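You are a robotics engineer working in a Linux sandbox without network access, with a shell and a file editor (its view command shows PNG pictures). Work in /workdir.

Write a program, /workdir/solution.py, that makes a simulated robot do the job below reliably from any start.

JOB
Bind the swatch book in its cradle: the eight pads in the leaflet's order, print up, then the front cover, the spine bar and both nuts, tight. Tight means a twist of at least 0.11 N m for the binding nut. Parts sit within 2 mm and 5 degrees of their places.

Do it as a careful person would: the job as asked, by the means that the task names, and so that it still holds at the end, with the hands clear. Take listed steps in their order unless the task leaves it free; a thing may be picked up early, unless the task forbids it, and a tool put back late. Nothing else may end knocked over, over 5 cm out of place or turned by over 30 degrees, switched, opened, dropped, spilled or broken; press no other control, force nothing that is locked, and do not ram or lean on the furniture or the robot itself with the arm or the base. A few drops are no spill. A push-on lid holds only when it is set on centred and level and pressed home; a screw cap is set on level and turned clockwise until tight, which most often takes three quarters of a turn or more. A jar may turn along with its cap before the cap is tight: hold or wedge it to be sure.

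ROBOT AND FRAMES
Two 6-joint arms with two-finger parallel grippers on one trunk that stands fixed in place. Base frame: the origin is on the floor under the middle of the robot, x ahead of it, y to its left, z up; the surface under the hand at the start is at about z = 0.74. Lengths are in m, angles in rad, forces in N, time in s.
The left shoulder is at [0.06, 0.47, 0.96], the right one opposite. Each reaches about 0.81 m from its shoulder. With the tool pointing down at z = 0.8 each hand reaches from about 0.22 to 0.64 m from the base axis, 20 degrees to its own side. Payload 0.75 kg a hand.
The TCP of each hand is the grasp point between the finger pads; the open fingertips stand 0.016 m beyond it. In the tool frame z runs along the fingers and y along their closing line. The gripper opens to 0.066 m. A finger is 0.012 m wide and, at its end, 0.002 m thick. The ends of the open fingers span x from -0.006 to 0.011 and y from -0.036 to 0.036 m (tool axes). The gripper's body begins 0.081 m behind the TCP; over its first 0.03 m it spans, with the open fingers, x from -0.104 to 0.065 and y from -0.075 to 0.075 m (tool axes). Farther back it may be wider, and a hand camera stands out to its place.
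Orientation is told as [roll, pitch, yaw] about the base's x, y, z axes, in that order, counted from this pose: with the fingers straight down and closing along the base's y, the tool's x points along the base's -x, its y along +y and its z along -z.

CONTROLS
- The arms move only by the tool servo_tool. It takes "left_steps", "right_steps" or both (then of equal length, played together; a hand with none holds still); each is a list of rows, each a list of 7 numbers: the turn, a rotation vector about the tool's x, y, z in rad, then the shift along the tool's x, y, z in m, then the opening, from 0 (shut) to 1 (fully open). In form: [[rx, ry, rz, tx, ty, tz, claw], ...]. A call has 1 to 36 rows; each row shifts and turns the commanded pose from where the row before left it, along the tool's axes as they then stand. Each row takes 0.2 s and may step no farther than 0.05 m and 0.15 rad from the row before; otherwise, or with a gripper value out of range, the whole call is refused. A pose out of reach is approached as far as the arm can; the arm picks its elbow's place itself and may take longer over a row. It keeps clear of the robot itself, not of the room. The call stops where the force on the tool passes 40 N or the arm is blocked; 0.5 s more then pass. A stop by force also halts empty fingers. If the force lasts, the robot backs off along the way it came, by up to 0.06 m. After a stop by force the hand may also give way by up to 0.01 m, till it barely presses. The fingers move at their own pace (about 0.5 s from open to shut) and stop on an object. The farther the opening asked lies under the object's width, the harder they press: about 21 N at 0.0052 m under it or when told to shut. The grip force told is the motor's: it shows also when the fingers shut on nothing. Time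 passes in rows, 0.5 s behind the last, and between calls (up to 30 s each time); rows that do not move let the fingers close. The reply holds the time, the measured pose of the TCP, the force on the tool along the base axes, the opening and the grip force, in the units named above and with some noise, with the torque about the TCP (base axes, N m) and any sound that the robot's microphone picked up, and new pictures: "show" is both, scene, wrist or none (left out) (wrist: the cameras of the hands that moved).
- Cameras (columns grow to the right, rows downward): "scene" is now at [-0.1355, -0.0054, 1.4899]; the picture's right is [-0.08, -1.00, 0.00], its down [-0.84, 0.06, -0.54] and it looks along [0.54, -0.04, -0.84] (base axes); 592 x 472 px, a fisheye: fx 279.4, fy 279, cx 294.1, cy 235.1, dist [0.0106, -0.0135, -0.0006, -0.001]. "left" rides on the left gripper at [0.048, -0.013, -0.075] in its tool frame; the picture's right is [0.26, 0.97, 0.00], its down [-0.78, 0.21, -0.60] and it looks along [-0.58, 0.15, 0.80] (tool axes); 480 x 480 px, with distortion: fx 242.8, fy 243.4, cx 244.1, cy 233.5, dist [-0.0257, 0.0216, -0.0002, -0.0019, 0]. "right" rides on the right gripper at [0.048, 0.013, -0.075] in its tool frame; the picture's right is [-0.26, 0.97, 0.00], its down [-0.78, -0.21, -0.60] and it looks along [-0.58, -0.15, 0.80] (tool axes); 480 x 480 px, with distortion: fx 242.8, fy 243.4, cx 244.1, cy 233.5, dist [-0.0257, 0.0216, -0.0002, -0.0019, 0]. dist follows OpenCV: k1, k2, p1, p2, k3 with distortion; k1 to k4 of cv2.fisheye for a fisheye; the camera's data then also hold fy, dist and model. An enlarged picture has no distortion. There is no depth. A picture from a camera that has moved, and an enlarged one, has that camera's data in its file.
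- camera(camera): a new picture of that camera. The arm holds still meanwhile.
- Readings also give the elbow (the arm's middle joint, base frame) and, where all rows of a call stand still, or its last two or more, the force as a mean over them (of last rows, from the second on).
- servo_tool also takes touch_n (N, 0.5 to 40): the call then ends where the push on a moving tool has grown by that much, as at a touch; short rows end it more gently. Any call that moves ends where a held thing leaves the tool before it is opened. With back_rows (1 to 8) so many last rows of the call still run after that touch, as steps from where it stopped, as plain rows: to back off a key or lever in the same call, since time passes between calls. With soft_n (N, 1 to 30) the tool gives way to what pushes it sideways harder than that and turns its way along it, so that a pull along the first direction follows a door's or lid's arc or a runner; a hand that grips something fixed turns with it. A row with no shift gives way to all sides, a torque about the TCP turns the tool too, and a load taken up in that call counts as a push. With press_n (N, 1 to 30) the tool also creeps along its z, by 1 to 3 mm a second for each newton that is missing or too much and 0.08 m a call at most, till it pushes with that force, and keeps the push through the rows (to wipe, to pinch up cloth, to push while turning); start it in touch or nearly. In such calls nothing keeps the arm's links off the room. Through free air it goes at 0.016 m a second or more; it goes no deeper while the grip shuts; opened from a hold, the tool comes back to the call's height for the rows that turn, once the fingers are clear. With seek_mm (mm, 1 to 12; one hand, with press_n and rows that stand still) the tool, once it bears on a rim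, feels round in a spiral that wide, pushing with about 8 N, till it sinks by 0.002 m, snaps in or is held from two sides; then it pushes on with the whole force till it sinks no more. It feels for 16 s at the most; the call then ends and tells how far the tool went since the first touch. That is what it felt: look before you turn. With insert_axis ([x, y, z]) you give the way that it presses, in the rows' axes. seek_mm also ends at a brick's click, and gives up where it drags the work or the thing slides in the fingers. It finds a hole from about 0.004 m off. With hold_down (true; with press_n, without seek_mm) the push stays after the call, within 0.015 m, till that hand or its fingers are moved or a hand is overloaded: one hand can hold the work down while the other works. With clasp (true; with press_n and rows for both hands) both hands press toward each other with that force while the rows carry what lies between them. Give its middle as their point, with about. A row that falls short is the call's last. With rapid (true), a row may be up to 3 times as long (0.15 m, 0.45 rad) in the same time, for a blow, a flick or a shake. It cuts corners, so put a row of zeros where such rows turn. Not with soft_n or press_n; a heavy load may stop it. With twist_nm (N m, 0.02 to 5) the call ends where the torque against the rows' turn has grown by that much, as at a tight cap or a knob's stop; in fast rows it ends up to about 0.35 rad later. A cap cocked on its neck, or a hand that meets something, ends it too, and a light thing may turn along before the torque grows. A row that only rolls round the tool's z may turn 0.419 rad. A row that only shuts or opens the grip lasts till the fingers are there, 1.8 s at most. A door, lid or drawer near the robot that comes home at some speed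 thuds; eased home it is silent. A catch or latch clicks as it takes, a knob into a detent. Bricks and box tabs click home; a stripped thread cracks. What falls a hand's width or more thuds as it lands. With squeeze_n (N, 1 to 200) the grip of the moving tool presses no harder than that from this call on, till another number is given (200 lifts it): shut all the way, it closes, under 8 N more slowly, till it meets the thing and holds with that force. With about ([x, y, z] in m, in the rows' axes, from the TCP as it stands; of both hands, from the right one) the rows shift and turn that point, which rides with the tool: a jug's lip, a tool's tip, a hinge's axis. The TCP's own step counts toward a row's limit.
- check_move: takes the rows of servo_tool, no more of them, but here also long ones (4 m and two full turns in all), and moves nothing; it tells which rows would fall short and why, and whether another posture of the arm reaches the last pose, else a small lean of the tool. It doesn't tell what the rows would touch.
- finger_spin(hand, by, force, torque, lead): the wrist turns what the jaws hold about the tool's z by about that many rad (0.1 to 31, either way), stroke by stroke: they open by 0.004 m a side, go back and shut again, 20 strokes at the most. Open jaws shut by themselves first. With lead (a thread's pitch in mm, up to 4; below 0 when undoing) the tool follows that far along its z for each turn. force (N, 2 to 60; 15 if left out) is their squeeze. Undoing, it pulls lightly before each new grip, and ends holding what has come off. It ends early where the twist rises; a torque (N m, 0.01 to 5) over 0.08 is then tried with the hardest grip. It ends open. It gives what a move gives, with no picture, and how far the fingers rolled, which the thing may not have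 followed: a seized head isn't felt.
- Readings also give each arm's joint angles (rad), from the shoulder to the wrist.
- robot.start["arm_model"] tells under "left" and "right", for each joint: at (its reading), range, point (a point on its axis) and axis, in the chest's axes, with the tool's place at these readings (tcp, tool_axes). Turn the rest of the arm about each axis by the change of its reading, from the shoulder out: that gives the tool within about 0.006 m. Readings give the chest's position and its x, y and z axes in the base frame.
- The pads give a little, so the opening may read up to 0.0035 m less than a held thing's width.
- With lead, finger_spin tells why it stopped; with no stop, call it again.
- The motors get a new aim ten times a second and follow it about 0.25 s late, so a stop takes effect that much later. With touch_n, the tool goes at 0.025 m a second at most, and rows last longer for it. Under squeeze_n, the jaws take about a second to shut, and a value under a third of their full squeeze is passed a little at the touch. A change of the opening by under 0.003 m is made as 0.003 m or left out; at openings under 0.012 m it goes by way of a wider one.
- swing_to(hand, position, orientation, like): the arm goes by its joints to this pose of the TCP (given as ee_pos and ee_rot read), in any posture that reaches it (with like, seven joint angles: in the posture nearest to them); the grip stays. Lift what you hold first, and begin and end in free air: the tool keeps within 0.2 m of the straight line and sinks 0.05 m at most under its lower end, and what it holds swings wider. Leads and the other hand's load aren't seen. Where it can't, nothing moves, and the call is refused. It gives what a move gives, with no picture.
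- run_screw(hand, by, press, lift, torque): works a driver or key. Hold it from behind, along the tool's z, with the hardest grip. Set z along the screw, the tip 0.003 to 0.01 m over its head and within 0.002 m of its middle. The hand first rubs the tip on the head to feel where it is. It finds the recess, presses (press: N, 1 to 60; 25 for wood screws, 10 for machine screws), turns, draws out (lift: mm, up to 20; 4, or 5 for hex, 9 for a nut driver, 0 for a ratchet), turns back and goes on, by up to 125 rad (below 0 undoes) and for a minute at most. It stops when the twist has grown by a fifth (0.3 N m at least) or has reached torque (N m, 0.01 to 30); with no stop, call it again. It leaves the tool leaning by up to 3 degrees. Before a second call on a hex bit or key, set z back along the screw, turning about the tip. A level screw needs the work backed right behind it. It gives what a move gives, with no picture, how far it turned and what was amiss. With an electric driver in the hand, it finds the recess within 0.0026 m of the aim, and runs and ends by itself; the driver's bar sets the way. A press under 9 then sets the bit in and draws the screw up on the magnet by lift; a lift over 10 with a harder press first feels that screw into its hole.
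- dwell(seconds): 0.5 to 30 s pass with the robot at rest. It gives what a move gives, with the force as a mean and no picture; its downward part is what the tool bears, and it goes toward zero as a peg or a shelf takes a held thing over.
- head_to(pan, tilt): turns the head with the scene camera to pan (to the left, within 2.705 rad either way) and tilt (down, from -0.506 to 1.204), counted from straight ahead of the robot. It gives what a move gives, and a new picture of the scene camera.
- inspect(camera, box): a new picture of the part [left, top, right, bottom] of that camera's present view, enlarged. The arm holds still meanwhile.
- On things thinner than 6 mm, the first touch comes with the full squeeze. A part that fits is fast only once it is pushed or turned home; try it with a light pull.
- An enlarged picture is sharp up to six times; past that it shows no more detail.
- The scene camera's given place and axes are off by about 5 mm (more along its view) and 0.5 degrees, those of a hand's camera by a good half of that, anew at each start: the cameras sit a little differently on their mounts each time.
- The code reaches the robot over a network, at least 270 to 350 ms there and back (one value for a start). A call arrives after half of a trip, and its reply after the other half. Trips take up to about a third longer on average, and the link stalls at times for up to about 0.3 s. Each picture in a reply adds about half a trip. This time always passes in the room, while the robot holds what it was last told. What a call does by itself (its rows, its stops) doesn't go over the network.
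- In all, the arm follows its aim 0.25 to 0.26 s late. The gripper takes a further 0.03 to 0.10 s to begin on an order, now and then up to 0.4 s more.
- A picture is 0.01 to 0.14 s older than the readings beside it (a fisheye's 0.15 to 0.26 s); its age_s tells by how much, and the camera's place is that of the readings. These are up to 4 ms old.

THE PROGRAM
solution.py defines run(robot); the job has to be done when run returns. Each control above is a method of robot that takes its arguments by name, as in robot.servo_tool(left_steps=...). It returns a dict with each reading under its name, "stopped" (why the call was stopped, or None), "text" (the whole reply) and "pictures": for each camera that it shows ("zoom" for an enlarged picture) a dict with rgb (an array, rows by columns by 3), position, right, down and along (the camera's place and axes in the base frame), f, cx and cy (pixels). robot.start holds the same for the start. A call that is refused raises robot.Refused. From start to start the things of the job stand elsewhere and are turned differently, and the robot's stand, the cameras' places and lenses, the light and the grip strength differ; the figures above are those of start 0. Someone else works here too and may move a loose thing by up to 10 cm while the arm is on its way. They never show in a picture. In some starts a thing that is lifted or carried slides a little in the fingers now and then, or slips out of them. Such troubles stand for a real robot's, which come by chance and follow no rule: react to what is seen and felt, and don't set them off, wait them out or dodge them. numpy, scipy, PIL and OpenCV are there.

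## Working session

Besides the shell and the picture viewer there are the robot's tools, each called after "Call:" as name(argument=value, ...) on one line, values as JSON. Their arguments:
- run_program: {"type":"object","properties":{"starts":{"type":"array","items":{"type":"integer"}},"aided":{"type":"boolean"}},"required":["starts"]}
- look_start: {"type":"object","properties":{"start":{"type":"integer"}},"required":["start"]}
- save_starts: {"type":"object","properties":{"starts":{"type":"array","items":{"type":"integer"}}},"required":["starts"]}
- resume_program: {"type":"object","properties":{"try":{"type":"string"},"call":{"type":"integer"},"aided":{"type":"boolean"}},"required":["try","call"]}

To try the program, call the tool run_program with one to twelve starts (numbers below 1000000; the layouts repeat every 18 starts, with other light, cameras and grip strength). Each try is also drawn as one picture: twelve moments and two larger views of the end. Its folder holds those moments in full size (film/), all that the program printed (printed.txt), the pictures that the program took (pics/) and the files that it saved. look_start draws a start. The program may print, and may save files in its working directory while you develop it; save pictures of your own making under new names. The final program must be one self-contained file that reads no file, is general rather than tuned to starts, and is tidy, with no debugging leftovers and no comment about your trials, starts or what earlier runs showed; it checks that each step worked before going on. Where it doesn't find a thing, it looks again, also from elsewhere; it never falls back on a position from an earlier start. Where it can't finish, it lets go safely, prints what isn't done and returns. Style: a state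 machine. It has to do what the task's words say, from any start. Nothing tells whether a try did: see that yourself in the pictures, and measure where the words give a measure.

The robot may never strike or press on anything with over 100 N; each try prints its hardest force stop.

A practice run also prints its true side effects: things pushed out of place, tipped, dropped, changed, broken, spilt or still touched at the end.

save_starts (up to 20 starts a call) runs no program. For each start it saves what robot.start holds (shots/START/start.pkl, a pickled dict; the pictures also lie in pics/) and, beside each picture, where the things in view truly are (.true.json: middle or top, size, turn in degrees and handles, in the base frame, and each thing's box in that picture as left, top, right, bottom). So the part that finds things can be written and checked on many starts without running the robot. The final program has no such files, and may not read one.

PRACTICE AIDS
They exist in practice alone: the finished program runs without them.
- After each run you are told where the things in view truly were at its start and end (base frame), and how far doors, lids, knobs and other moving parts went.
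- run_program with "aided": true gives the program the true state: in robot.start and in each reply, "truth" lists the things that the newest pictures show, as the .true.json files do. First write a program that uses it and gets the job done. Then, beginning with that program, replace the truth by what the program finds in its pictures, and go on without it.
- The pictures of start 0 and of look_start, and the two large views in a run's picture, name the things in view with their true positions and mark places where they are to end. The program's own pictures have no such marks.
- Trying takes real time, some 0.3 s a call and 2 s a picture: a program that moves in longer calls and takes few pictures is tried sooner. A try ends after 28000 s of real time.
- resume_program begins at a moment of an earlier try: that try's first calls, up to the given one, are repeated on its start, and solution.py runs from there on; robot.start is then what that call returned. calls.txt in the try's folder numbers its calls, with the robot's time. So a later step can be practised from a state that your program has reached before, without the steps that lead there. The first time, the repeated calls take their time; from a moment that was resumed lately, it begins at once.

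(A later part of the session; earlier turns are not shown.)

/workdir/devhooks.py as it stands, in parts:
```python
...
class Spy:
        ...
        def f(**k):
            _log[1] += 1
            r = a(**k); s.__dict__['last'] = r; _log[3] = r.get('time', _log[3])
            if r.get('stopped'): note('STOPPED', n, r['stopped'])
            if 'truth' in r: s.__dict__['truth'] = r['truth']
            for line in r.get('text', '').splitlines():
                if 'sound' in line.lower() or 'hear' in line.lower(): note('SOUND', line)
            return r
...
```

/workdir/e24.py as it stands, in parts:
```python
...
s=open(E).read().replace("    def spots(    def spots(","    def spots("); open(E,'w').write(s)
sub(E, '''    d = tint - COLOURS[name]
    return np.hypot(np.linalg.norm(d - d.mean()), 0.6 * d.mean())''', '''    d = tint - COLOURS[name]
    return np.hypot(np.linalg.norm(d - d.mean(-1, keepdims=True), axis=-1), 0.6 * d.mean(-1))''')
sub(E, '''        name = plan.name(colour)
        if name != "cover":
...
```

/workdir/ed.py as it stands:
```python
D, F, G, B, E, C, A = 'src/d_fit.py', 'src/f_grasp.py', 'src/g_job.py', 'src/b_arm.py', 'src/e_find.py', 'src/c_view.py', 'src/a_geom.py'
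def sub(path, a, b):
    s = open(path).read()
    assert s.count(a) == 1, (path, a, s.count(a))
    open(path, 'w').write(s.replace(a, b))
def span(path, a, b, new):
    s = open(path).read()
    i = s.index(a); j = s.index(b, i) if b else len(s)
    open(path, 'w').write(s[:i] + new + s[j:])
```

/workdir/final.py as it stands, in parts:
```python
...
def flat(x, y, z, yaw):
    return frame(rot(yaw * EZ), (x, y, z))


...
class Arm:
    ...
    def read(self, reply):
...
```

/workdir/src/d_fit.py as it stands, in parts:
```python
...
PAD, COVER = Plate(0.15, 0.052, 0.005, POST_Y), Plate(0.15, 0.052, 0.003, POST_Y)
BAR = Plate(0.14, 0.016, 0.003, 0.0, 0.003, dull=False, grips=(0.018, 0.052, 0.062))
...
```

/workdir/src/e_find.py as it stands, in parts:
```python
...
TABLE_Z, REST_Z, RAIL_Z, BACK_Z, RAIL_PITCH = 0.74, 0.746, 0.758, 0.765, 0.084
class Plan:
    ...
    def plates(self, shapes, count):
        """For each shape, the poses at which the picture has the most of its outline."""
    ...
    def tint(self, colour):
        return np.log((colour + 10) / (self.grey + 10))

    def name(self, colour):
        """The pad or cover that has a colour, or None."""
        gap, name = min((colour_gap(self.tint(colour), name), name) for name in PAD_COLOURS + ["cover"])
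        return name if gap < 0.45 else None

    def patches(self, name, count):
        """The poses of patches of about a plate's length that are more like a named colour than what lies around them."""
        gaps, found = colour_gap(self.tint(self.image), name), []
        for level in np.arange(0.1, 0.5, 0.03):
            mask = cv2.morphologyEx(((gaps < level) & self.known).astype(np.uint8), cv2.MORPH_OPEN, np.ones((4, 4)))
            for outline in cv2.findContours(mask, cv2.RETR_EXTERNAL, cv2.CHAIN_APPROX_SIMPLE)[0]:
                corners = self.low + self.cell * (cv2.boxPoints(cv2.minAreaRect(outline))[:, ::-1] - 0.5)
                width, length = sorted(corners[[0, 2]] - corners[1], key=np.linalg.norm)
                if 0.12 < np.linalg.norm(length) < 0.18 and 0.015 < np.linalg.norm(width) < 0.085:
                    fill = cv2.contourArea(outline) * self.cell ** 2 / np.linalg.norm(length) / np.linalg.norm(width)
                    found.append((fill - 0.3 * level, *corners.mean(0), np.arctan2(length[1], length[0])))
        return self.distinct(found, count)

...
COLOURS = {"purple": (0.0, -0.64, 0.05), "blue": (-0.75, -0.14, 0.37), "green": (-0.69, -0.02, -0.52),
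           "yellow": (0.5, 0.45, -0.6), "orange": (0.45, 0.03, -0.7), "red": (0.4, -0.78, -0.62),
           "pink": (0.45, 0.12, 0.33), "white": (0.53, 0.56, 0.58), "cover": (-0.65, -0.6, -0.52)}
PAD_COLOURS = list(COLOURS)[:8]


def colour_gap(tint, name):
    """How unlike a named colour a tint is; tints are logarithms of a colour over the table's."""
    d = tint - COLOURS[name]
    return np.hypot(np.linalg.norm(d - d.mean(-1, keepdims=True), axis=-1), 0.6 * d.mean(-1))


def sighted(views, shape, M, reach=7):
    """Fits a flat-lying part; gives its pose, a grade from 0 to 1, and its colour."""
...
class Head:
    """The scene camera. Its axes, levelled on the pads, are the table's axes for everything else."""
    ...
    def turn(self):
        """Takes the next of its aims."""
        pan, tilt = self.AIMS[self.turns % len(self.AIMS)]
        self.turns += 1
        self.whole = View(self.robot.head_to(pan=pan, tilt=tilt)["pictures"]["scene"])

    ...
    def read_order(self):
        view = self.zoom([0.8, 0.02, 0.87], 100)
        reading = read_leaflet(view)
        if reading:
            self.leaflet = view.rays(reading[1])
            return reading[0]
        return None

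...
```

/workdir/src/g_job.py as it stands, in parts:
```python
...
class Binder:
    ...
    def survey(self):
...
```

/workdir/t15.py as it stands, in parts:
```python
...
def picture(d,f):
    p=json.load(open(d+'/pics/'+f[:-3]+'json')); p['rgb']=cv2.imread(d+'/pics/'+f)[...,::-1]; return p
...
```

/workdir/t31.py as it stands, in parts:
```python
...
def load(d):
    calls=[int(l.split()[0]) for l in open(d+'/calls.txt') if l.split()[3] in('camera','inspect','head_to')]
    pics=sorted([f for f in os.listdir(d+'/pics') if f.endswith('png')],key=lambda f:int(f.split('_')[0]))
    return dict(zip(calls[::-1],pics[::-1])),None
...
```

```bash
cd /workdir && sed -n 1,93p src/g_job.py && cat > t33.py <<'EOF'
# colours of the plates in the first survey of a run
import sys,time; args=sys.argv[1:]; sys.argv=['x','src']
exec(open('t15.py').read().split("if __name__")[0])
def first(d):
    pics=sorted([f for f in os.listdir(d+'/pics') if f.endswith('png')],key=lambda f:int(f.split('_')[0]))
    k=[i for i,f in enumerate(pics) if 'scene' in f and not f.startswith('000')][0]
    return pics[k:]
class R3:
    def __init__(s,d): s.d=d; s.L=first(d)
    def nxt(s): return picture(s.d,s.L.pop(0))
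    def inspect(s,**k): return {'pictures':{'zoom':s.nxt()}}
    def head_to(s,**k): return {'pictures':{'scene':s.nxt()}}
if __name__=='__main__':
  np.set_printoptions(precision=2,suppress=True,linewidth=200)
  for d in args:
    h=Head(R3(d)); h.turn(); print(d,h.read_order()); h.survey(); plan=h.plan
    print(' grey',plan.grey)
    for x,y,yaw in plan.plates([PAD,BAR],18)[0]:
        M, grade, colour = max((sighted(h.views, PAD, flat(x, y, RAIL_Z + PAD.thickness, yaw + turn)) for turn in (0, np.pi)),key=lambda s: s[1])
        if grade>0.5:
            g=sorted((round(float(colour_gap(plan.tint(colour),n)),2),n) for n in COLOURS)
            print('  ',M[:2,3],round(grade,2),colour,plan.tint(colour),g[:2])
EOF
python t33.py runs/056_start106 runs/056_start107
```

```text
# ---------------------------------------------------------------- the job

NUTS = {"first nut": -POST_X, "second nut": POST_X, "first nut again": -POST_X}
PITCH = 0.0008


def shape_of(name):
    return NUT if name in NUTS else {"cover": COVER, "bar": BAR, "back": BACK}.get(name, PAD)


def distance(A, B):
    return np.linalg.norm((A - B)[:2, 3])


def on_rail(shape, M):
    return tilt_of(M) < 0.06 and abs(M[2, 3] - shape.thickness - RAIL_Z) < 0.005


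class Binder:
    """The state machine. Each state does one step, checks it and returns the next state."""

    TRIES = 8

    def __init__(self, robot):
        self.robot = robot
        self.arms = [Arm(robot, "left"), Arm(robot, "right")]
        self.head = Head(robot)
        self.todo = ["pads", "cover", "bar", *NUTS]
        self.parts, self.nuts, self.rails, self.misses = {}, [], [], []
        self.stacked, self.top, self.troubles, self.turns = 0.0, BACK, 0, 0.0
        self.arm = self.placer = self.seer = self.origin = self.drawn = self.tipped = None
        self.calibrated = self.on_post = False

    @property
    def shape(self):
        return self.tipped or shape_of(self.todo[0])

    def use(self, arm):
        """Makes an arm the working one, with the other out of its way."""
        for other in self.arms:
            if other is not arm:
                other.park()
        self.arm = arm

    def missed(self, M):
        """How often the present part wasn't got at a place."""
        return sum(distance(M, N) < 0.01 for N in self.misses)

    def done(self):
        self.parts.pop(self.todo.pop(0), None)
        self.on_post = self.todo == ["first nut again"]
        self.troubles, self.misses, self.turns = 0, [], self.turns * self.on_post
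        return self.choose

    # -- looking

    def find(self):
        """Updates where the parts lie from the head's pictures; gives the names of those that are needed now and not seen."""
        if self.todo[0] == "pads":
            self.todo[:1] = self.head.read_order() or ["pads"]
        if self.todo[0] == "pads":
            return ["leaflet"]
        self.head.survey()
        return self.update_nuts() if self.todo[0] in NUTS else self.update_plates()

    def update_plates(self):
        found = find_plates(self.head.plan, self.head.views)
        plates = [name for name in self.todo if name not in (*NUTS, "rest")] + ["back"] * (self.top is BACK)
        if not self.head.levelled and all(name in found for name in plates):
            found = self.head.level([name for name in plates if shape_of(name) is PAD], found)
        for poses in found.values():
            poses.sort(key=lambda M: self.missed(M) // 2)
        needed = plates[:1] if self.calibrated else plates
        for name in needed if self.head.levelled else ():
            M = found.get(name, [None])[0]
            if name != "back" and (M is None or self.calibrated and self.troubles):
                stray = find_stray(self.head.plan, self.head.views, self.ground(), shape_of(name), name)
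                if stray is not None and (M is None or self.missed(M) or distance(M, stray) > 0.008 and not self.missed(stray)):
                    found[name] = [stray]
        self.parts.update({name: found[name][0] for name in plates if name in found})
        return [name for name in needed if name not in found]

    def update_nuts(self):
        self.nuts = []
        for shape, M in find_nuts(self.head.plan, self.head.views, self.ground()):
            posts = [x for x in NUTS.values()
                     if self.head.aside(M[:3, 3], apply(self.parts["back"], [x, POST_Y, POST_HEIGHT + 0.006])) < 0.014]
            self.on_post |= NUTS[self.todo[0]] in posts
            self.nuts += [] if posts else [(shape, M)]
        return [] if self.nuts or self.on_post else ["nut"]

runs/056_start106 ['purple', 'blue', 'green', 'yellow', 'orange', 'red', 'pink', 'white']
 grey [188.25 177.54 169.2 ]
   [ 0.46 -0.14] 1.0 [254.11 254.09 254.33] [0.29 0.34 0.39] [(0.14, 'white'), (0.27, 'pink')]
   [0.44 0.32] 1.0 [ 96.85 169.56 254.08] [-0.62 -0.04  0.39] [(0.1, 'blue'), (0.69, 'cover')]
   [0.39 0.05] 1.0 [98.7  92.29 94.41] [-0.6  -0.61 -0.54] [(0.05, 'cover'), (0.52, 'green')]
   [ 0.38 -0.13] 1.0 [254.46 253.78  97.13] [ 0.29  0.34 -0.51] [(0.22, 'yellow'), (0.35, 'orange')]
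   [0.56 0.08] 0.99 [87.08 82.07 84.47] [-0.71 -0.71 -0.64] [(0.07, 'cover'), (0.54, 'green')]
   [ 0.63 -0.14] 1.0 [254.15  72.27  78.59] [ 0.29 -0.82 -0.7 ] [(0.07, 'red'), (0.67, 'orange')]
   [0.61 0.34] 1.0 [102.52 190.37 107.91] [-0.57  0.07 -0.42] [(0.07, 'green'), (0.5, 'cover')]
   [0.53 0.33] 1.0 [254.47 224.72 253.33] [0.29 0.22 0.38] [(0.18, 'white'), (0.2, 'pink')]
   [0.36 0.32] 1.0 [254.55 187.52  94.16] [ 0.29  0.05 -0.54] [(0.23, 'orange'), (0.34, 'yellow')]
   [ 0.55 -0.14] 1.0 [183.14  83.21 163.65] [-0.03 -0.7  -0.03] [(0.05, 'purple'), (0.47, 'pink')]
   [ 0.38 -0.1 ] 0.67 [254.19 254.12 100.2 ] [ 0.29  0.34 -0.49] [(0.24, 'yellow'), (0.36, 'orange')]
   [0.56 0.07] 0.71 [87.76 83.19 85.21] [-0.71 -0.7  -0.63] [(0.07, 'cover'), (0.53, 'green')]
   [0.53 0.31] 0.6 [253.87 222.53 251.86] [0.29 0.22 0.38] [(0.19, 'white'), (0.2, 'pink')]
   [ 0.46 -0.16] 0.71 [253.88 254.   253.75] [0.29 0.34 0.39] [(0.14, 'white'), (0.27, 'pink')]
runs/056_start107 ['purple', 'blue', 'green', 'yellow', 'orange', 'red', 'pink', 'white']
 grey [124.79 122.88 123.93]
   [ 0.38 -0.24] 1.0 [214.94 210.7  209.05] [0.51 0.51 0.49] [(0.06, 'white'), (0.27, 'pink')]
   [ 0.29 -0.25] 1.0 [210.1  178.1   51.74] [ 0.49  0.35 -0.77] [(0.13, 'yellow'), (0.29, 'orange')]
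   [0.48 0.2 ] 1.0 [230.92 142.93 181.41] [0.58 0.14 0.36] [(0.09, 'pink'), (0.35, 'white')]
   [0.32 0.17] 1.0 [226.4  132.6   53.96] [ 0.56  0.07 -0.74] [(0.11, 'orange'), (0.33, 'yellow')]
   [0.4  0.18] 1.0 [ 54.29 105.43 186.63] [-0.74 -0.14  0.38] [(0.01, 'blue'), (0.75, 'cover')]
   [ 0.54 -0.23] 1.0 [168.23  40.64  48.67] [ 0.28 -0.96 -0.83] [(0.12, 'red'), (0.74, 'orange')]
   [ 0.34 -0.04] 1.0 [50.95 50.96 55.62] [-0.79 -0.78 -0.71] [(0.11, 'cover'), (0.55, 'green')]
   [ 0.51 -0.01] 0.71 [48.69 48.35 52.98] [-0.83 -0.82 -0.75] [(0.13, 'cover'), (0.56, 'green')]
   [0.57 0.21] 1.0 [ 62.15 127.93  74.74] [-0.62  0.04 -0.46] [(0.04, 'green'), (0.51, 'cover')]
   [ 0.46 -0.23] 1.0 [101.89  46.23 100.68] [-0.19 -0.86 -0.19] [(0.14, 'purple'), (0.54, 'pink')]
   [0.49 0.17] 0.71 [230.25 143.21 180.94] [0.58 0.14 0.35] [(0.09, 'pink'), (0.35, 'white')]
   [ 0.35 -0.09] 0.64 [52.23 51.46 55.94] [-0.77 -0.77 -0.71] [(0.11, 'cover'), (0.55, 'green')]
   [ 0.29 -0.27] 0.64 [208.45 176.33  51.82] [ 0.48  0.34 -0.77] [(0.13, 'yellow'), (0.28, 'orange')]
   [ 0.48 -0.23] 0.56 [102.08  49.85  94.67] [-0.18 -0.8  -0.25] [(0.16, 'purple'), (0.49, 'cover')]
```

```bash
cd /workdir && cat > e38.py <<'EOF'
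from ed import *
sub(E,'''    def name(self, colour):
        """The pad or cover that has a colour, or None."""
        gap, name = min((colour_gap(self.tint(colour), name), name) for name in PAD_COLOURS + ["cover"])
''','''    def name(self, colour):
        """The pad or cover that has a colour, or None."""
        gap, name = min((colour_gap(self.tint(colour), name, colour > CLIPPED), name) for name in COLOURS)
''')
sub(E,"gaps, found = colour_gap(self.tint(self.image), name), []","gaps, found = colour_gap(self.tint(self.image), name, self.image > CLIPPED), []")
sub(E,'''PAD_COLOURS = list(COLOURS)[:8]


def colour_gap(tint, name):
    """How unlike a named colour a tint is; tints are logarithms of a colour over the table's."""
    d = tint - COLOURS[name]
''','''PAD_COLOURS = list(COLOURS)[:8]
CLIPPED = 250


def colour_gap(tint, name, clipped=False):
    """How unlike a named colour a tint is; tints are logarithms of a colour over the table's, clipped channels may be brighter."""
    d = tint - COLOURS[name]
    d = np.where(clipped, np.maximum(d, 0), d)
''')
EOF
PYTHONPATH=. python e38.py && diff -r src src_v8
cat > t34.py <<'EOF'
# naming margins, plates and nuts in the first survey of runs
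import sys,time; A=sys.argv[1:]
exec(open('t33.py').read().split("if __name__")[0])
from multiprocessing import Pool
def one(d):
  try:
    h=Head(R3(d)); h.turn(); order=h.read_order(); h.survey(); plan=h.plan; out={}
    for x,y,yaw in plan.plates([PAD,BAR],18)[0]:
        M, grade, colour = max((sighted(h.views, PAD, flat(x, y, RAIL_Z + PAD.thickness, yaw + turn)) for turn in (0, np.pi)),key=lambda s: s[1])
        if grade>0.85:
            g=sorted((float(colour_gap(plan.tint(colour),n,colour>CLIPPED)),n) for n in COLOURS)
            out.setdefault(g[0][1],(g[0][0],g[1][0]-g[0][0],colour))
    w=min(out,key=lambda n:out[n][1])
    return '%s grey %s n=%d worst gap %.2f least margin %.2f (%s) pink %s'%(d[5:],np.round(plan.grey),len(out),max(v[0] for v in out.values()),out[w][1],w,np.round(out.get('pink',(0,0,[0]))[2]))
  except Exception as e: return d+' '+repr(e)
if __name__=='__main__':
  with Pool(2) as p:
    for l in p.imap(one,A): print(l,flush=True)
EOF
time python t34.py runs/056_* runs/055_*
```

```text
diff -r src/e_find.py src_v8/e_find.py
63c63
<         gap, name = min((colour_gap(self.tint(colour), name, colour > CLIPPED), name) for name in COLOURS)
---
>         gap, name = min((colour_gap(self.tint(colour), name), name) for name in PAD_COLOURS + ["cover"])
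68c68
<         gaps, found = colour_gap(self.tint(self.image), name, self.image > CLIPPED), []
---
>         gaps, found = colour_gap(self.tint(self.image), name), []
140d139
< CLIPPED = 250
143,144c142,143
< def colour_gap(tint, name, clipped=False):
<     """How unlike a named colour a tint is; tints are logarithms of a colour over the table's, clipped channels may be brighter."""
---
> def colour_gap(tint, name):
>     """How unlike a named colour a tint is; tints are logarithms of a colour over the table's."""
146d144
<     d = np.where(clipped, np.maximum(d, 0), d)Traceback (most recent call last):
  File "/workdir/t34.py", line 3, in <module>
    exec(open('t33.py').read().split("if __name__")[0])
    ~~~~^^^^^^^^^^^^^^^^^^^^^^^^^^^^^^^^^^^^^^^^^^^^^^^
  File "<string>", line 3
    exec(open('t15.py').read().split("
                                     ^
SyntaxError: unterminated string literal (detected at line 3)

real	0m0.036s
user	0m0.035s
sys	0m0.001s
```

Call:
save_starts(starts=[114,115,116,117,118,119,120,121,122,123,124,125,126,127,128,129,130,131,132,133])

```text
shots/114: start.pkl, pics/000_scene.true.json, pics/000_right.true.json, pics/000_left.true.json
shots/115: start.pkl, pics/000_scene.true.json, pics/000_right.true.json, pics/000_left.true.json
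shots/116: start.pkl, pics/000_scene.true.json, pics/000_right.true.json, pics/000_left.true.json
shots/117: start.pkl, pics/000_scene.true.json, pics/000_right.true.json, pics/000_left.true.json
shots/118: start.pkl, pics/000_scene.true.json, pics/000_right.true.json, pics/000_left.true.json
shots/119: start.pkl, pics/000_scene.true.json, pics/000_right.true.json, pics/000_left.true.json
shots/120: start.pkl, pics/000_scene.true.json, pics/000_right.true.json, pics/000_left.true.json
shots/121: start.pkl, pics/000_scene.true.json, pics/000_right.true.json, pics/000_left.true.json
shots/122: start.pkl, pics/000_scene.true.json, pics/000_right.true.json, pics/000_left.true.json
shots/123: start.pkl, pics/000_scene.true.json, pics/000_right.true.json, pics/000_left.true.json
shots/124: start.pkl, pics/000_scene.true.json, pics/000_right.true.json, pics/000_left.true.json
shots/125: start.pkl, pics/000_scene.true.json, pics/000_right.true.json, pics/000_left.true.json
shots/126: start.pkl, pics/000_scene.true.json, pics/000_right.true.json, pics/000_left.true.json
shots/127: start.pkl, pics/000_scene.true.json, pics/000_right.true.json, pics/000_left.true.json
shots/128: start.pkl, pics/000_scene.true.json, pics/000_right.true.json, pics/000_left.true.json
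shots/129: start.pkl, pics/000_scene.true.json, pics/000_right.true.json, pics/000_left.true.json
shots/130: start.pkl, pics/000_scene.true.json, pics/000_right.true.json, pics/000_left.true.json
shots/131: start.pkl, pics/000_scene.true.json, pics/000_right.true.json, pics/000_left.true.json
shots/132: start.pkl, pics/000_scene.true.json, pics/000_right.true.json, pics/000_left.true.json
shots/133: start.pkl, pics/000_scene.true.json, pics/000_right.true.json, pics/000_left.true.json
```

```bash
cd /workdir && sed -i 's|exec(open(.t33.py.).read().split("if __name__")\[0\])|exec(open("t33.py").read().split("\\nif __name__")[0])|' t34.py && time python t34.py runs/056_* runs/055_*
cat > t35.py <<'EOF'
import glob,cv2,numpy as np,re,os
R={}
for d in glob.glob('shots/*')+glob.glob('runs/*_start*'):
    n=int(re.search(r'(\d+)$',d).group(1))
    if n in R or not os.path.exists(d+'/pics/000_scene.png'): continue
    if d.startswith('runs') and os.path.exists(d+'/calls.txt') and not os.path.exists(d+'/pics/000_left.png'): continue
    r=[]
    for c in('scene','left','right'):
        im=cv2.imread(d+'/pics/000_%s.png'%c)[...,::-1].astype(float)
        if c=='scene': im=im[120:300,120:470]
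        s=im.reshape(-1,3); p=s[np.ptp(np.log(s+10),axis=1)<0.35]
        r.append(np.median(p[p.sum(1)>np.percentile(p.sum(1),30)],0))
    R[n]=r
print(len(R))
for k,c in enumerate(('scene','left','right')):
    o=sorted(R,key=lambda n:-R[n][k].max())
    print(c,'bright',[(n,int(R[n][k].max())) for n in o[:14]]); print('   dark',[(n,int(R[n][k].max())) for n in o[-8:]])
print([(n,[int(x.max()) for x in R[n]]) for n in sorted(R) if n>=102])
EOF
python t35.py
```

```text
056_start106 grey [188. 178. 169.] n=9 worst gap 0.13 least margin 0.17 (yellow) pink [254. 225. 253.]
056_start107 grey [125. 123. 124.] n=9 worst gap 0.14 least margin 0.16 (yellow) pink [231. 143. 181.]
056_start108 grey [162. 155. 144.] n=9 worst gap 0.16 least margin 0.13 (yellow) pink [253. 176. 201.]
056_start109 grey [149. 145. 135.] n=9 worst gap 0.17 least margin 0.12 (yellow) pink [251. 175. 201.]
056_start110 grey [150. 146. 142.] n=9 worst gap 0.16 least margin 0.13 (yellow) pink [255. 178. 214.]
056_start111 grey [153. 150. 149.] n=9 worst gap 0.16 least margin 0.14 (orange) pink [255. 195. 236.]
056_start112 grey [147. 132. 119.] n=9 worst gap 0.19 least margin 0.12 (yellow) pink [250. 149. 169.]
056_start113 grey [141. 134. 121.] n=9 worst gap 0.15 least margin 0.17 (yellow) pink [253. 158. 181.]
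055_start102 grey [156. 153. 151.] n=9 worst gap 0.20 least margin 0.11 (yellow) pink [248. 183. 221.]
055_start103 grey [145. 139. 133.] n=9 worst gap 0.15 least margin 0.13 (yellow) pink [255. 162. 197.]
055_start104 grey [151. 150. 147.] n=9 worst gap 0.18 least margin 0.11 (yellow) pink [255. 172. 210.]
055_start105 grey [169. 154. 144.] n=9 worst gap 0.17 least margin 0.04 (white) pink [254. 179. 203.]
110
scene bright [(106, 253), (2, 252), (85, 250), (23, 247), (109, 235), (47, 234), (100, 234), (39, 232), (130, 228), (25, 226), (127, 221), (60, 215), (41, 214), (126, 210)]
   dark [(5, 120), (17, 120), (114, 119), (119, 116), (89, 113), (20, 112), (12, 105), (125, 104)]
left bright [(8, 192), (108, 188), (121, 184), (47, 182), (25, 181), (102, 181), (124, 180), (131, 179), (130, 174), (77, 173), (96, 170), (38, 170), (91, 169), (33, 167)]
   dark [(28, 120), (19, 119), (70, 119), (36, 118), (12, 116), (99, 115), (56, 114), (5, 103)]
right bright [(76, 219), (89, 176), (105, 175), (129, 170), (81, 158), (98, 156), (54, 156), (121, 155), (108, 155), (56, 150), (130, 149), (112, 149), (66, 149), (102, 149)]
   dark [(125, 94), (3, 93), (107, 93), (26, 92), (13, 91), (9, 87), (116, 82), (128, 81)]
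[(102, [137, 181, 149]), (103, [199, 159, 140]), (104, [168, 132, 101]), (105, [160, 155, 175]), (106, [253, 151, 129]), (107, [162, 144, 93]), (108, [129, 188, 155]), (109, [235, 138, 112]), (110, [208, 140, 137]), (111, [152, 162, 112]), (112, [132, 138, 149]), (113, [129, 154, 127]), (114, [119, 148, 146]), (115, [170, 129, 132]), (116, [154, 157, 82]), (117, [204, 151, 106]), (118, [193, 129, 112]), (119, [116, 133, 110]), (120, [138, 137, 122]), (121, [151, 184, 155]), (122, [193, 143, 125]), (123, [180, 157, 135]), (124, [196, 180, 138]), (125, [104, 138, 94]), (126, [210, 135, 142]), (127, [221, 130, 135]), (128, [189, 145, 81]), (129, [184, 135, 170]), (130, [228, 174, 149]), (131, [195, 179, 110]), (132, [145, 128, 103]), (133, [140, 158, 136])]
real	0m33.240s
user	1m4.000s
sys	0m1.188s
```

```bash
cd /workdir && cat > t36.py <<'EOF'
# collects plate colours of first surveys
import sys,time; A=sys.argv[1:]
exec(open("t33.py").read().split("\nif __name__")[0])
from multiprocessing import Pool
def one(d):
  try:
    h=Head(R3(d)); h.turn(); order=h.read_order(); h.survey(); plan=h.plan; out=[]
    for x,y,yaw in plan.plates([PAD,BAR],18)[0]:
        M, grade, colour = max((sighted(h.views, PAD, flat(x, y, RAIL_Z + PAD.thickness, yaw + turn)) for turn in (0, np.pi)),key=lambda s: s[1])
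        if grade>0.85 and all(np.linalg.norm(M[:2,3]-o[0])>0.02 for o in out): out.append((M[:2,3],colour))
    return d,plan.grey,out,order
  except Exception as e: return d,None,repr(e),None
if __name__=='__main__':
  seen={}
  for d in sorted(glob.glob('runs/0[345]*_start*'))[::-1]:
    n=int(d.split('start')[1])
    if n not in seen and os.path.exists(d+'/calls.txt') and len(open(d+'/calls.txt').readlines())>6 and [l.split()[3] for l in open(d+'/calls.txt')][2:7]==['head_to']+4*['inspect'] and os.path.exists(d+'/pics/005_scene.png'): seen[n]=d
  print(sorted(seen))
  with Pool(2) as p: pickle.dump(p.map(one,list(seen.values())),open('tmp/cols.pkl','wb'))
EOF
time python t36.py
cat > t37.py <<'EOF'
import pickle,numpy as np
from scipy.optimize import linear_sum_assignment
C={"purple": (0.0, -0.64, 0.05), "blue": (-0.75, -0.14, 0.37), "green": (-0.69, -0.02, -0.52),
           "yellow": (0.5, 0.45, -0.6), "orange": (0.45, 0.03, -0.7), "red": (0.4, -0.78, -0.62),
           "pink": (0.45, 0.12, 0.33), "white": (0.53, 0.56, 0.58), "cover": (-0.65, -0.6, -0.52)}
def g(d): return np.hypot(np.linalg.norm(d-d.mean()),0.6*d.mean())
def v0(d,c): return g(d)
def v1(d,c): return g(np.where(c,np.maximum(d,0),d))
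def v2(d,c): return g(np.where(c,np.maximum(d,(d*~c).sum()/((~c).sum()+0.25)),d))
def v3(d,c): return min(v0(d,c),v1(d,c))
D=[x for x in pickle.load(open('tmp/cols.pkl','rb')) if x[1] is not None]; N=list(C)
print(len(D),'greys',sorted(int(x[1].max()) for x in D))
for v in (v0,v1,v2,v3):
    R=[]
    for d,grey,out,order in D:
        cols=[c for _,c in out]; T=[np.log((c+10)/(grey+10)) for c in cols]
        G0=np.array([[v2(t-C[n],c>250) for n in N+['cover']] for t,c in zip(T,cols)])
        for i,j in zip(*linear_sum_assignment(G0)):
            j=min(j,8); G=np.array([v(T[i]-C[n],cols[i]>250) for n in N])
            R.append((round(np.delete(G,j).min()-G[j],2),d[5:],N[j],N[int(np.argmin(np.where(np.arange(9)==j,9,G)))],np.round(cols[i]).tolist(),np.round(grey).tolist()))
    print(v.__name__,len(R)); [print('  ',*r) for r in sorted(R)[:6]]
EOF
python t37.py
```

```text
[1, 3, 5, 9, 11, 16, 18, 19, 20, 21, 22, 23, 24, 25, 26, 28, 29, 33, 36, 37, 38, 39, 40, 41, 42, 44, 45, 47, 51, 52, 54, 55, 56, 57, 58, 60, 62, 65, 66, 69, 70, 71, 73, 76, 77, 79, 80, 81, 82, 83, 85, 86, 88, 89, 90, 91, 92, 93, 94, 95, 96, 97, 98, 99, 100, 101, 102, 103, 104, 105, 106, 107, 108, 109, 110, 111, 112, 113]
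78 greys [107, 120, 122, 123, 124, 126, 126, 128, 131, 132, 135, 135, 137, 138, 139, 139, 139, 140, 140, 140, 141, 142, 142, 142, 142, 142, 143, 143, 143, 143, 144, 146, 146, 146, 146, 147, 147, 148, 149, 149, 150, 151, 151, 151, 152, 152, 152, 152, 152, 153, 153, 153, 154, 154, 154, 155, 155, 155, 155, 155, 156, 157, 159, 159, 159, 160, 161, 161, 164, 166, 169, 173, 177, 187, 188, 189, 199, 200]
v0 708
   -0.02 056_start106 pink white [254.0, 225.0, 253.0] [188.0, 178.0, 169.0]
   0.01 044_start85 pink white [254.0, 230.0, 254.0] [200.0, 193.0, 187.0]
   0.04 043_start60 pink white [255.0, 220.0, 249.0] [201.0, 190.0, 180.0]
   0.05 044_start85 orange yellow [254.0, 216.0, 115.0] [200.0, 193.0, 187.0]
   0.08 044_start85 white pink [254.0, 254.0, 254.0] [200.0, 193.0, 187.0]
   0.08 048_start96 pink white [255.0, 213.0, 249.0] [190.0, 183.0, 179.0]
v1 708
   -0.02 042_start40 white pink [253.0, 235.0, 217.0] [178.0, 164.0, 152.0]
   0.01 042_start40 yellow orange [251.0, 203.0, 57.0] [178.0, 164.0, 152.0]
   0.03 042_start47 white pink [255.0, 252.0, 232.0] [187.0, 171.0, 156.0]
   0.03 042_start47 yellow orange [255.0, 218.0, 64.0] [187.0, 171.0, 156.0]
   0.03 043_start60 yellow orange [255.0, 245.0, 80.0] [201.0, 190.0, 180.0]
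   0.04 048_start96 yellow orange [255.0, 239.0, 81.0] [190.0, 183.0, 179.0]
v2 708
   0.03 042_start40 white pink [253.0, 235.0, 217.0] [178.0, 164.0, 152.0]
   0.07 042_start47 white pink [255.0, 252.0, 232.0] [187.0, 171.0, 156.0]
   0.07 043_start60 yellow orange [255.0, 245.0, 80.0] [201.0, 190.0, 180.0]
   0.07 055_start105 white pink [252.0, 231.0, 216.0] [169.0, 154.0, 144.0]
   0.08 048_start96 yellow orange [255.0, 239.0, 81.0] [190.0, 183.0, 179.0]
   0.09 042_start40 yellow orange [251.0, 203.0, 57.0] [178.0, 164.0, 152.0]
v3 708
   0.04 043_start60 yellow orange [255.0, 245.0, 80.0] [201.0, 190.0, 180.0]
   0.05 042_start40 white pink [253.0, 235.0, 217.0] [178.0, 164.0, 152.0]
   0.07 042_start47 white pink [255.0, 252.0, 232.0] [187.0, 171.0, 156.0]
   0.07 048_start96 yellow orange [255.0, 239.0, 81.0] [190.0, 183.0, 179.0]
   0.09 042_start40 yellow orange [251.0, 203.0, 57.0] [178.0, 164.0, 152.0]
   0.1 033_start18 yellow orange [206.0, 168.0, 43.0] [140.0, 134.0, 125.0]
real	3m36.010s
user	6m50.269s
sys	0m7.822s
```

```bash
cd /workdir && cat > t38.py <<'EOF'
exec(open('t37.py').read().split("for v in (v0")[0])
np.set_printoptions(precision=2,suppress=True,linewidth=200)
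S={n:[] for n in N}
for d,grey,out,order in D:
    cols=[c for _,c in out]; T=[np.log((c+10)/(grey+10)) for c in cols]
    G0=np.array([[v2(t-C[n],c>250) for n in N+['cover']] for t,c in zip(T,cols)])
    for i,j in zip(*linear_sum_assignment(G0)): S[N[min(j,8)]].append((T[i],cols[i],grey,d[5:]))
print(set(tuple(x[3]) for x in D if x[3]), sum(x[3] is None for x in D))
for n in N:
    T=np.array([s[0] for s in S[n]]); c=np.array([s[1] for s in S[n]]); ok=(c<250).all(1)
    ch=T[ok]-T[ok].mean(1,keepdims=True)
    print(n,len(T),ok.sum(),'ref',C[n],'mean',T[ok].mean(0),'chroma sd',ch.std(0),'bright sd %.2f'%T[ok].mean(1).std(),'range',T.min(0),T.max(0))
pickle.dump(S,open('tmp/S.pkl','wb'))
for n in ('white','pink','yellow','orange'):
    print(n)
    for s in sorted(S[n],key=lambda s:-s[2].max())[:10]: print('  ',s[3],s[0],np.round(s[1]),np.round(s[2]))
EOF
python t38.py
```

```text
78 greys [107, 120, 122, 123, 124, 126, 126, 128, 131, 132, 135, 135, 137, 138, 139, 139, 139, 140, 140, 140, 141, 142, 142, 142, 142, 142, 143, 143, 143, 143, 144, 146, 146, 146, 146, 147, 147, 148, 149, 149, 150, 151, 151, 151, 152, 152, 152, 152, 152, 153, 153, 153, 154, 154, 154, 155, 155, 155, 155, 155, 156, 157, 159, 159, 159, 160, 161, 161, 164, 166, 169, 173, 177, 187, 188, 189, 199, 200]
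{('purple', 'blue', 'green', 'yellow', 'orange', 'red', 'pink', 'white')} 0
purple 78 78 ref (0.0, -0.64, 0.05) mean [-0.1  -0.77 -0.1 ] chroma sd [0.01 0.   0.01] bright sd 0.05 range [-0.19 -0.86 -0.19] [ 0.03 -0.64  0.05]
blue 78 73 ref (-0.75, -0.14, 0.37) mean [-0.69 -0.09  0.41] chroma sd [0.01 0.01 0.01] bright sd 0.04 range [-0.81 -0.23  0.29] [-0.59  0.01  0.52]
green 78 78 ref (-0.69, -0.02, -0.52) mean [-0.63  0.03 -0.47] chroma sd [0.01 0.   0.01] bright sd 0.04 range [-0.7  -0.05 -0.55] [-0.54  0.12 -0.37]
yellow 77 60 ref (0.5, 0.45, -0.6) mean [ 0.42  0.28 -0.83] chroma sd [0.03 0.02 0.05] bright sd 0.06 range [ 0.23  0.21 -0.94] [ 0.52  0.41 -0.45]
orange 78 34 ref (0.45, 0.03, -0.7) mean [ 0.49  0.04 -0.7 ] chroma sd [0.08 0.02 0.09] bright sd 0.06 range [ 0.23 -0.07 -0.93] [ 0.6   0.17 -0.43]
red 77 73 ref (0.4, -0.78, -0.62) mean [ 0.3  -0.92 -0.78] chroma sd [0.01 0.01 0.01] bright sd 0.05 range [ 0.2  -1.01 -0.87] [ 0.41 -0.78 -0.63]
pink 77 22 ref (0.45, 0.12, 0.33) mean [0.51 0.17 0.37] chroma sd [0.05 0.03 0.02] bright sd 0.04 range [0.23 0.1  0.3 ] [0.63 0.26 0.47]
white 77 57 ref (0.53, 0.56, 0.58) mean [0.44 0.44 0.43] chroma sd [0.01 0.   0.01] bright sd 0.04 range [0.23 0.26 0.3 ] [0.55 0.57 0.58]
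cover 88 88 ref (-0.65, -0.6, -0.52) mean [-0.68 -0.68 -0.62] chroma sd [0.01 0.   0.01] bright sd 0.06 range [-0.8  -0.8  -0.73] [-0.54 -0.53 -0.45]
white
   043_start60 [0.23 0.28 0.33] [255. 255. 255.] [201. 190. 180.]
   044_start85 [0.23 0.26 0.3 ] [254. 254. 254.] [200. 193. 187.]
   048_start96 [0.28 0.31 0.34] [255. 255. 255.] [190. 183. 179.]
   056_start106 [0.29 0.34 0.39] [254. 254. 254.] [188. 178. 169.]
   042_start47 [0.29 0.37 0.38] [255. 252. 232.] [187. 171. 156.]
   042_start40 [0.34 0.34 0.34] [253. 235. 217.] [178. 164. 152.]
   033_start25 [0.36 0.38 0.37] [255. 255. 255.] [174. 171. 173.]
   055_start105 [0.38 0.38 0.38] [252. 231. 216.] [169. 154. 144.]
   044_start83 [0.35 0.38 0.4 ] [240. 234. 224.] [167. 157. 147.]
   042_start45 [0.4  0.41 0.4 ] [250. 237. 229.] [164. 155. 150.]
pink
   043_start60 [0.23 0.14 0.31] [255. 220. 249.] [201. 190. 180.]
   044_start85 [0.23 0.17 0.3 ] [254. 230. 254.] [200. 193. 187.]
   048_start96 [0.28 0.14 0.31] [255. 213. 249.] [190. 183. 179.]
   056_start106 [0.29 0.22 0.38] [254. 225. 253.] [188. 178. 169.]
   042_start47 [0.29 0.11 0.31] [255. 193. 216.] [187. 171. 156.]
   042_start40 [0.34 0.13 0.31] [254. 187. 213.] [178. 164. 152.]
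   033_start25 [0.36 0.17 0.34] [255. 205. 249.] [174. 171. 173.]
   055_start105 [0.39 0.14 0.32] [254. 179. 203.] [169. 154. 144.]
   044_start83 [0.35 0.13 0.31] [240. 181. 205.] [167. 157. 147.]
   042_start45 [0.42 0.16 0.35] [254. 183. 218.] [164. 155. 150.]
yellow
   043_start60 [ 0.23  0.24 -0.74] [255. 245.  80.] [201. 190. 180.]
   044_start85 [ 0.23  0.26 -0.74] [254. 254.  84.] [200. 193. 187.]
   048_start96 [ 0.28  0.25 -0.73] [255. 239.  81.] [190. 183. 179.]
   056_start106 [ 0.29  0.34 -0.51] [254. 254.  97.] [188. 178. 169.]
   042_start47 [ 0.29  0.23 -0.81] [255. 218.  64.] [187. 171. 156.]
   042_start40 [ 0.33  0.21 -0.89] [251. 203.  57.] [178. 164. 152.]
   033_start25 [ 0.37  0.32 -0.65] [255. 239.  86.] [174. 171. 173.]
   055_start105 [ 0.38  0.28 -0.72] [252. 207.  66.] [169. 154. 144.]
   044_start83 [ 0.34  0.27 -0.62] [238. 209.  75.] [167. 157. 147.]
   042_start45 [ 0.37  0.25 -0.85] [243. 201.  59.] [164. 155. 150.]
orange
   043_start60 [ 0.23  0.04 -0.51] [255. 198. 104.] [201. 190. 180.]
   044_start85 [ 0.23  0.11 -0.45] [254. 216. 115.] [200. 193. 187.]
   048_start96 [ 0.28  0.06 -0.5 ] [255. 195. 104.] [190. 183. 179.]
   056_start106 [ 0.29  0.05 -0.54] [255. 188.  94.] [188. 178. 169.]
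   042_start47 [ 0.29  0.02 -0.54] [254. 175.  86.] [187. 171. 156.]
   042_start40 [ 0.34  0.04 -0.54] [254. 170.  85.] [178. 164. 152.]
   033_start25 [ 0.36  0.06 -0.57] [255. 182.  93.] [174. 171. 173.]
   055_start105 [ 0.39  0.06 -0.53] [254. 164.  81.] [169. 154. 144.]
   044_start83 [ 0.35  0.02 -0.53] [240. 161.  83.] [167. 157. 147.]
   042_start45 [ 0.42  0.08 -0.5 ] [254. 169.  87.] [164. 155. 150.]
```

```bash
cd /workdir && cat > t39.py <<'EOF'
exec(open('t37.py').read().split("for v in (v0")[0])
S=pickle.load(open('tmp/S.pkl','rb'))
C2={"purple":(-0.1,-0.77,-0.1),"blue":(-0.69,-0.09,0.41),"green":(-0.63,0.03,-0.47),"yellow":(0.43,0.29,-0.78),"orange":(0.5,0.04,-0.64),"red":(0.3,-0.92,-0.78),"pink":(0.53,0.16,0.36),"white":(0.43,0.43,0.43),"cover":(-0.68,-0.68,-0.62)}
for v in (v0,v1,v2,v3):
    R=[]
    for j,n in enumerate(N):
        for t,c,grey,d in S[n]:
            G=np.array([v(t-C2[m],c>250) for m in N])
            R.append((round(np.delete(G,j).min()-G[j],2),d,n,N[int(np.argmin(np.where(np.arange(9)==j,9,G)))],np.round(c).tolist(),np.round(grey).tolist(),round(G[j],2)))
    print(v.__name__,len(R),'worst own gap',max(r[-1] for r in R)); [print('  ',*r) for r in sorted(R)[:7]]
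EOF
python t39.py
```

```text
78 greys [107, 120, 122, 123, 124, 126, 126, 128, 131, 132, 135, 135, 137, 138, 139, 139, 139, 140, 140, 140, 141, 142, 142, 142, 142, 142, 143, 143, 143, 143, 144, 146, 146, 146, 146, 147, 147, 148, 149, 149, 150, 151, 151, 151, 152, 152, 152, 152, 152, 153, 153, 153, 154, 154, 154, 155, 155, 155, 155, 155, 156, 157, 159, 159, 159, 160, 161, 161, 164, 166, 169, 173, 177, 187, 188, 189, 199, 200]
v0 708 worst own gap 0.33
   -0.1 056_start106 pink white [254.0, 225.0, 253.0] [188.0, 178.0, 169.0] 0.24
   -0.09 044_start85 pink white [254.0, 230.0, 254.0] [200.0, 193.0, 187.0] 0.24
   -0.06 043_start60 pink white [255.0, 220.0, 249.0] [201.0, 190.0, 180.0] 0.23
   -0.02 048_start96 pink white [255.0, 213.0, 249.0] [190.0, 183.0, 179.0] 0.19
   0.02 042_start47 pink white [255.0, 193.0, 216.0] [187.0, 171.0, 156.0] 0.17
   0.03 033_start25 pink white [255.0, 205.0, 249.0] [174.0, 171.0, 173.0] 0.14
   0.04 035_start21 pink white [255.0, 196.0, 227.0] [158.0, 151.0, 142.0] 0.13
v1 708 worst own gap 0.25
   0.02 056_start106 yellow orange [254.0, 254.0, 97.0] [188.0, 178.0, 169.0] 0.21
   0.05 055_start102 yellow orange [247.0, 227.0, 93.0] [156.0, 153.0, 151.0] 0.25
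   0.06 044_start83 pink white [240.0, 181.0, 205.0] [167.0, 157.0, 147.0] 0.13
   0.08 033_start18 orange yellow [224.0, 125.0, 43.0] [140.0, 134.0, 125.0] 0.19
   0.08 035_start22 orange yellow [248.0, 135.0, 45.0] [150.0, 137.0, 123.0] 0.18
   0.08 042_start40 white pink [253.0, 235.0, 217.0] [178.0, 164.0, 152.0] 0.08
   0.08 042_start44 orange yellow [225.0, 126.0, 46.0] [123.0, 118.0, 115.0] 0.18
v2 708 worst own gap 0.25
   0.04 056_start106 yellow orange [254.0, 254.0, 97.0] [188.0, 178.0, 169.0] 0.14
   0.05 055_start102 yellow orange [247.0, 227.0, 93.0] [156.0, 153.0, 151.0] 0.25
   0.06 044_start83 pink white [240.0, 181.0, 205.0] [167.0, 157.0, 147.0] 0.13
   0.07 042_start51 yellow orange [251.0, 226.0, 81.0] [162.0, 158.0, 152.0] 0.13
   0.08 033_start18 orange yellow [224.0, 125.0, 43.0] [140.0, 134.0, 125.0] 0.19
   0.08 035_start22 orange yellow [248.0, 135.0, 45.0] [150.0, 137.0, 123.0] 0.18
   0.08 042_start44 orange yellow [225.0, 126.0, 46.0] [123.0, 118.0, 115.0] 0.18
v3 708 worst own gap 0.25
   0.02 056_start106 yellow orange [254.0, 254.0, 97.0] [188.0, 178.0, 169.0] 0.21
   0.05 055_start102 yellow orange [247.0, 227.0, 93.0] [156.0, 153.0, 151.0] 0.25
   0.06 044_start83 pink white [240.0, 181.0, 205.0] [167.0, 157.0, 147.0] 0.13
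   0.08 033_start18 orange yellow [224.0, 125.0, 43.0] [140.0, 134.0, 125.0] 0.19
   0.08 035_start22 orange yellow [248.0, 135.0, 45.0] [150.0, 137.0, 123.0] 0.18
   0.08 042_start44 orange yellow [225.0, 126.0, 46.0] [123.0, 118.0, 115.0] 0.18
   0.08 042_start51 yellow orange [251.0, 226.0, 81.0] [162.0, 158.0, 152.0] 0.15
```

```bash
cd /workdir && cat > t40.py <<'EOF'
exec(open('t37.py').read().split("for v in (v0")[0])
from scipy.optimize import minimize
S=pickle.load(open('tmp/S.pkl','rb'))
C2={"purple":(-0.1,-0.77,-0.1),"blue":(-0.69,-0.09,0.41),"green":(-0.63,0.03,-0.47),"yellow":(0.43,0.29,-0.72),"orange":(0.52,0.04,-0.68),"red":(0.3,-0.92,-0.78),"pink":(0.53,0.16,0.36),"white":(0.43,0.43,0.43),"cover":(-0.68,-0.68,-0.62)}
T=np.array([s[0] for n in N for s in S[n]]); K=np.array([s[1]>250 for n in N for s in S[n]]); L=np.array([j for j,n in enumerate(N) for s in S[n]]); W=[s for n in N for s in S[n]]
def gaps(ref,mode):
    d=T[:,None]-ref[None]; c=K[:,None]
    if mode==1: d=np.where(c,np.maximum(d,0),d)
    if mode==2: d=np.where(c,np.maximum(d,(d*~c).sum(-1,keepdims=True)/((~c).sum(-1,keepdims=True)+0.25)),d)
    return np.hypot(np.linalg.norm(d-d.mean(-1,keepdims=True),axis=-1),0.6*d.mean(-1))
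def margins(ref,mode):
    G=gaps(ref,mode); own=G[np.arange(len(L)),L].copy(); G[np.arange(len(L)),L]=9
    return G.min(1)-own,own
r0=np.array([C2[n] for n in N]); idx=[3,4,6,7]
for mode in (1,2):
    def f(x):
        r=r0.copy(); r[idx]+=x.reshape(4,3); m,_=margins(r,mode)
        return np.log(np.exp(-m/0.025).sum())*0.025+0.5*(x**2).sum()
    x=minimize(f,np.zeros(12)).x; r=r0.copy(); r[idx]+=x.reshape(4,3); r=np.round(r,2); m,own=margins(r,mode)
    print(mode,{N[i]:r[i].tolist() for i in idx},'worst own',own.max().round(2))
    for i in np.argsort(m)[:10]: print('  ',m[i].round(2),N[L[i]],W[i][3],np.round(W[i][1]),np.round(W[i][2]))
EOF
python t40.py
```

```text
78 greys [107, 120, 122, 123, 124, 126, 126, 128, 131, 132, 135, 135, 137, 138, 139, 139, 139, 140, 140, 140, 141, 142, 142, 142, 142, 142, 143, 143, 143, 143, 144, 146, 146, 146, 146, 147, 147, 148, 149, 149, 150, 151, 151, 151, 152, 152, 152, 152, 152, 153, 153, 153, 154, 154, 154, 155, 155, 155, 155, 155, 156, 157, 159, 159, 159, 160, 161, 161, 164, 166, 169, 173, 177, 187, 188, 189, 199, 200]
1 {'yellow': [0.38, 0.38, -0.71], 'orange': [0.52, -0.03, -0.66], 'pink': [0.5, 0.11, 0.39], 'white': [0.39, 0.49, 0.41]} worst own 0.25
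   0.11 white 042_start40 [253. 235. 217.] [178. 164. 152.]
   0.12 yellow 056_start106 [254. 254.  97.] [188. 178. 169.]
   0.13 pink 044_start83 [240. 181. 205.] [167. 157. 147.]
   0.13 pink 056_start106 [254. 225. 253.] [188. 178. 169.]
   0.13 white 044_start85 [254. 254. 254.] [200. 193. 187.]
   0.13 pink 035_start21 [255. 196. 227.] [158. 151. 142.]
   0.14 white 043_start60 [255. 255. 255.] [201. 190. 180.]
   0.14 pink 056_start111 [255. 195. 236.] [153. 150. 149.]
   0.15 white 055_start105 [252. 231. 216.] [169. 154. 144.]
   0.16 orange 056_start111 [255. 179.  89.] [153. 150. 149.]
2 {'yellow': [0.37, 0.37, -0.71], 'orange': [0.52, -0.02, -0.65], 'pink': [0.49, 0.11, 0.38], 'white': [0.41, 0.49, 0.41]} worst own 0.24
   0.12 white 042_start40 [253. 235. 217.] [178. 164. 152.]
   0.12 yellow 042_start51 [251. 226.  81.] [162. 158. 152.]
   0.12 yellow 056_start106 [254. 254.  97.] [188. 178. 169.]
   0.13 pink 044_start83 [240. 181. 205.] [167. 157. 147.]
   0.13 pink 056_start106 [254. 225. 253.] [188. 178. 169.]
   0.13 white 044_start85 [254. 254. 254.] [200. 193. 187.]
   0.14 white 055_start105 [252. 231. 216.] [169. 154. 144.]
   0.14 white 043_start60 [255. 255. 255.] [201. 190. 180.]
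   0.15 white 042_start45 [250. 237. 229.] [164. 155. 150.]
   0.15 white 042_start51 [252. 250. 243.] [162. 158. 152.]
```

```bash
cd /workdir && cat > e39.py <<'EOF'
from ed import *
sub(E,'"yellow": (0.5, 0.45, -0.6), "orange": (0.45, 0.03, -0.7)','"yellow": (0.38, 0.38, -0.71), "orange": (0.52, -0.03, -0.66)')
sub(E,'"pink": (0.45, 0.12, 0.33), "white": (0.53, 0.56, 0.58)','"pink": (0.5, 0.11, 0.39), "white": (0.39, 0.49, 0.41)')
EOF
PYTHONPATH=. python e39.py
cat > t41.py <<'EOF'
# leaflet readings with the old and the new references
import sys,time; A=sys.argv[1:]
exec(open("t33.py").read().split("\nif __name__")[0])
OLD=dict(COLOURS,yellow=(0.5,0.45,-0.6),orange=(0.45,0.03,-0.7),pink=(0.45,0.12,0.33),white=(0.53,0.56,0.58)); NEW=dict(COLOURS)
lsa=linear_sum_assignment; REC=[]
def linear_sum_assignment(G):
    p,c=lsa(G); best=G[p,c].sum(); alt=9
    for i in range(8):
        H=G.copy(); H[i,c[i]]=99; a,b=lsa(H); alt=min(alt,H[a,b].sum()-best)
    REC.append((G[p,c].max(),alt,tuple(c))); return p,c
D=pickle.load(open('tmp/cols.pkl','rb'))
for tag,ref in(('old',OLD),('new',NEW)):
    COLOURS.update(ref); out=[]
    for d,*_ in D:
        h=Head(R3(d)); h.turn(); REC.clear(); o=h.read_order(); r=min(REC); out.append((round(r[0],2),round(r[1],2),d[5:],o==PAD_COLOURS))
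    print(tag,all(o[3] for o in out),'worst gaps',sorted(out)[-4:],'\n  least margins',sorted(out,key=lambda o:o[1])[:4])
EOF
time python t41.py
```

```text
old True worst gaps [(np.float64(0.21), np.float64(0.35), '043_start60', True), (np.float64(0.21), np.float64(0.35), '048_start100', True), (np.float64(0.22), np.float64(0.36), '044_start86', True), (np.float64(0.22), np.float64(0.36), '056_start106', True)] 
  least margins [(np.float64(0.16), np.float64(0.32), '043_start66', True), (np.float64(0.17), np.float64(0.32), '033_start18', True), (np.float64(0.2), np.float64(0.33), '056_start108', True), (np.float64(0.19), np.float64(0.33), '049_start9', True)]
new True worst gaps [(np.float64(0.18), np.float64(0.49), '048_start100', True), (np.float64(0.2), np.float64(0.4), '043_start60', True), (np.float64(0.2), np.float64(0.46), '044_start86', True), (np.float64(0.21), np.float64(0.43), '056_start106', True)] 
  least margins [(np.float64(0.2), np.float64(0.4), '043_start60', True), (np.float64(0.21), np.float64(0.43), '056_start106', True), (np.float64(0.18), np.float64(0.44), '044_start85', True), (np.float64(0.18), np.float64(0.45), '048_start96', True)]
real	0m19.435s
user	0m18.380s
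sys	0m1.551s
```

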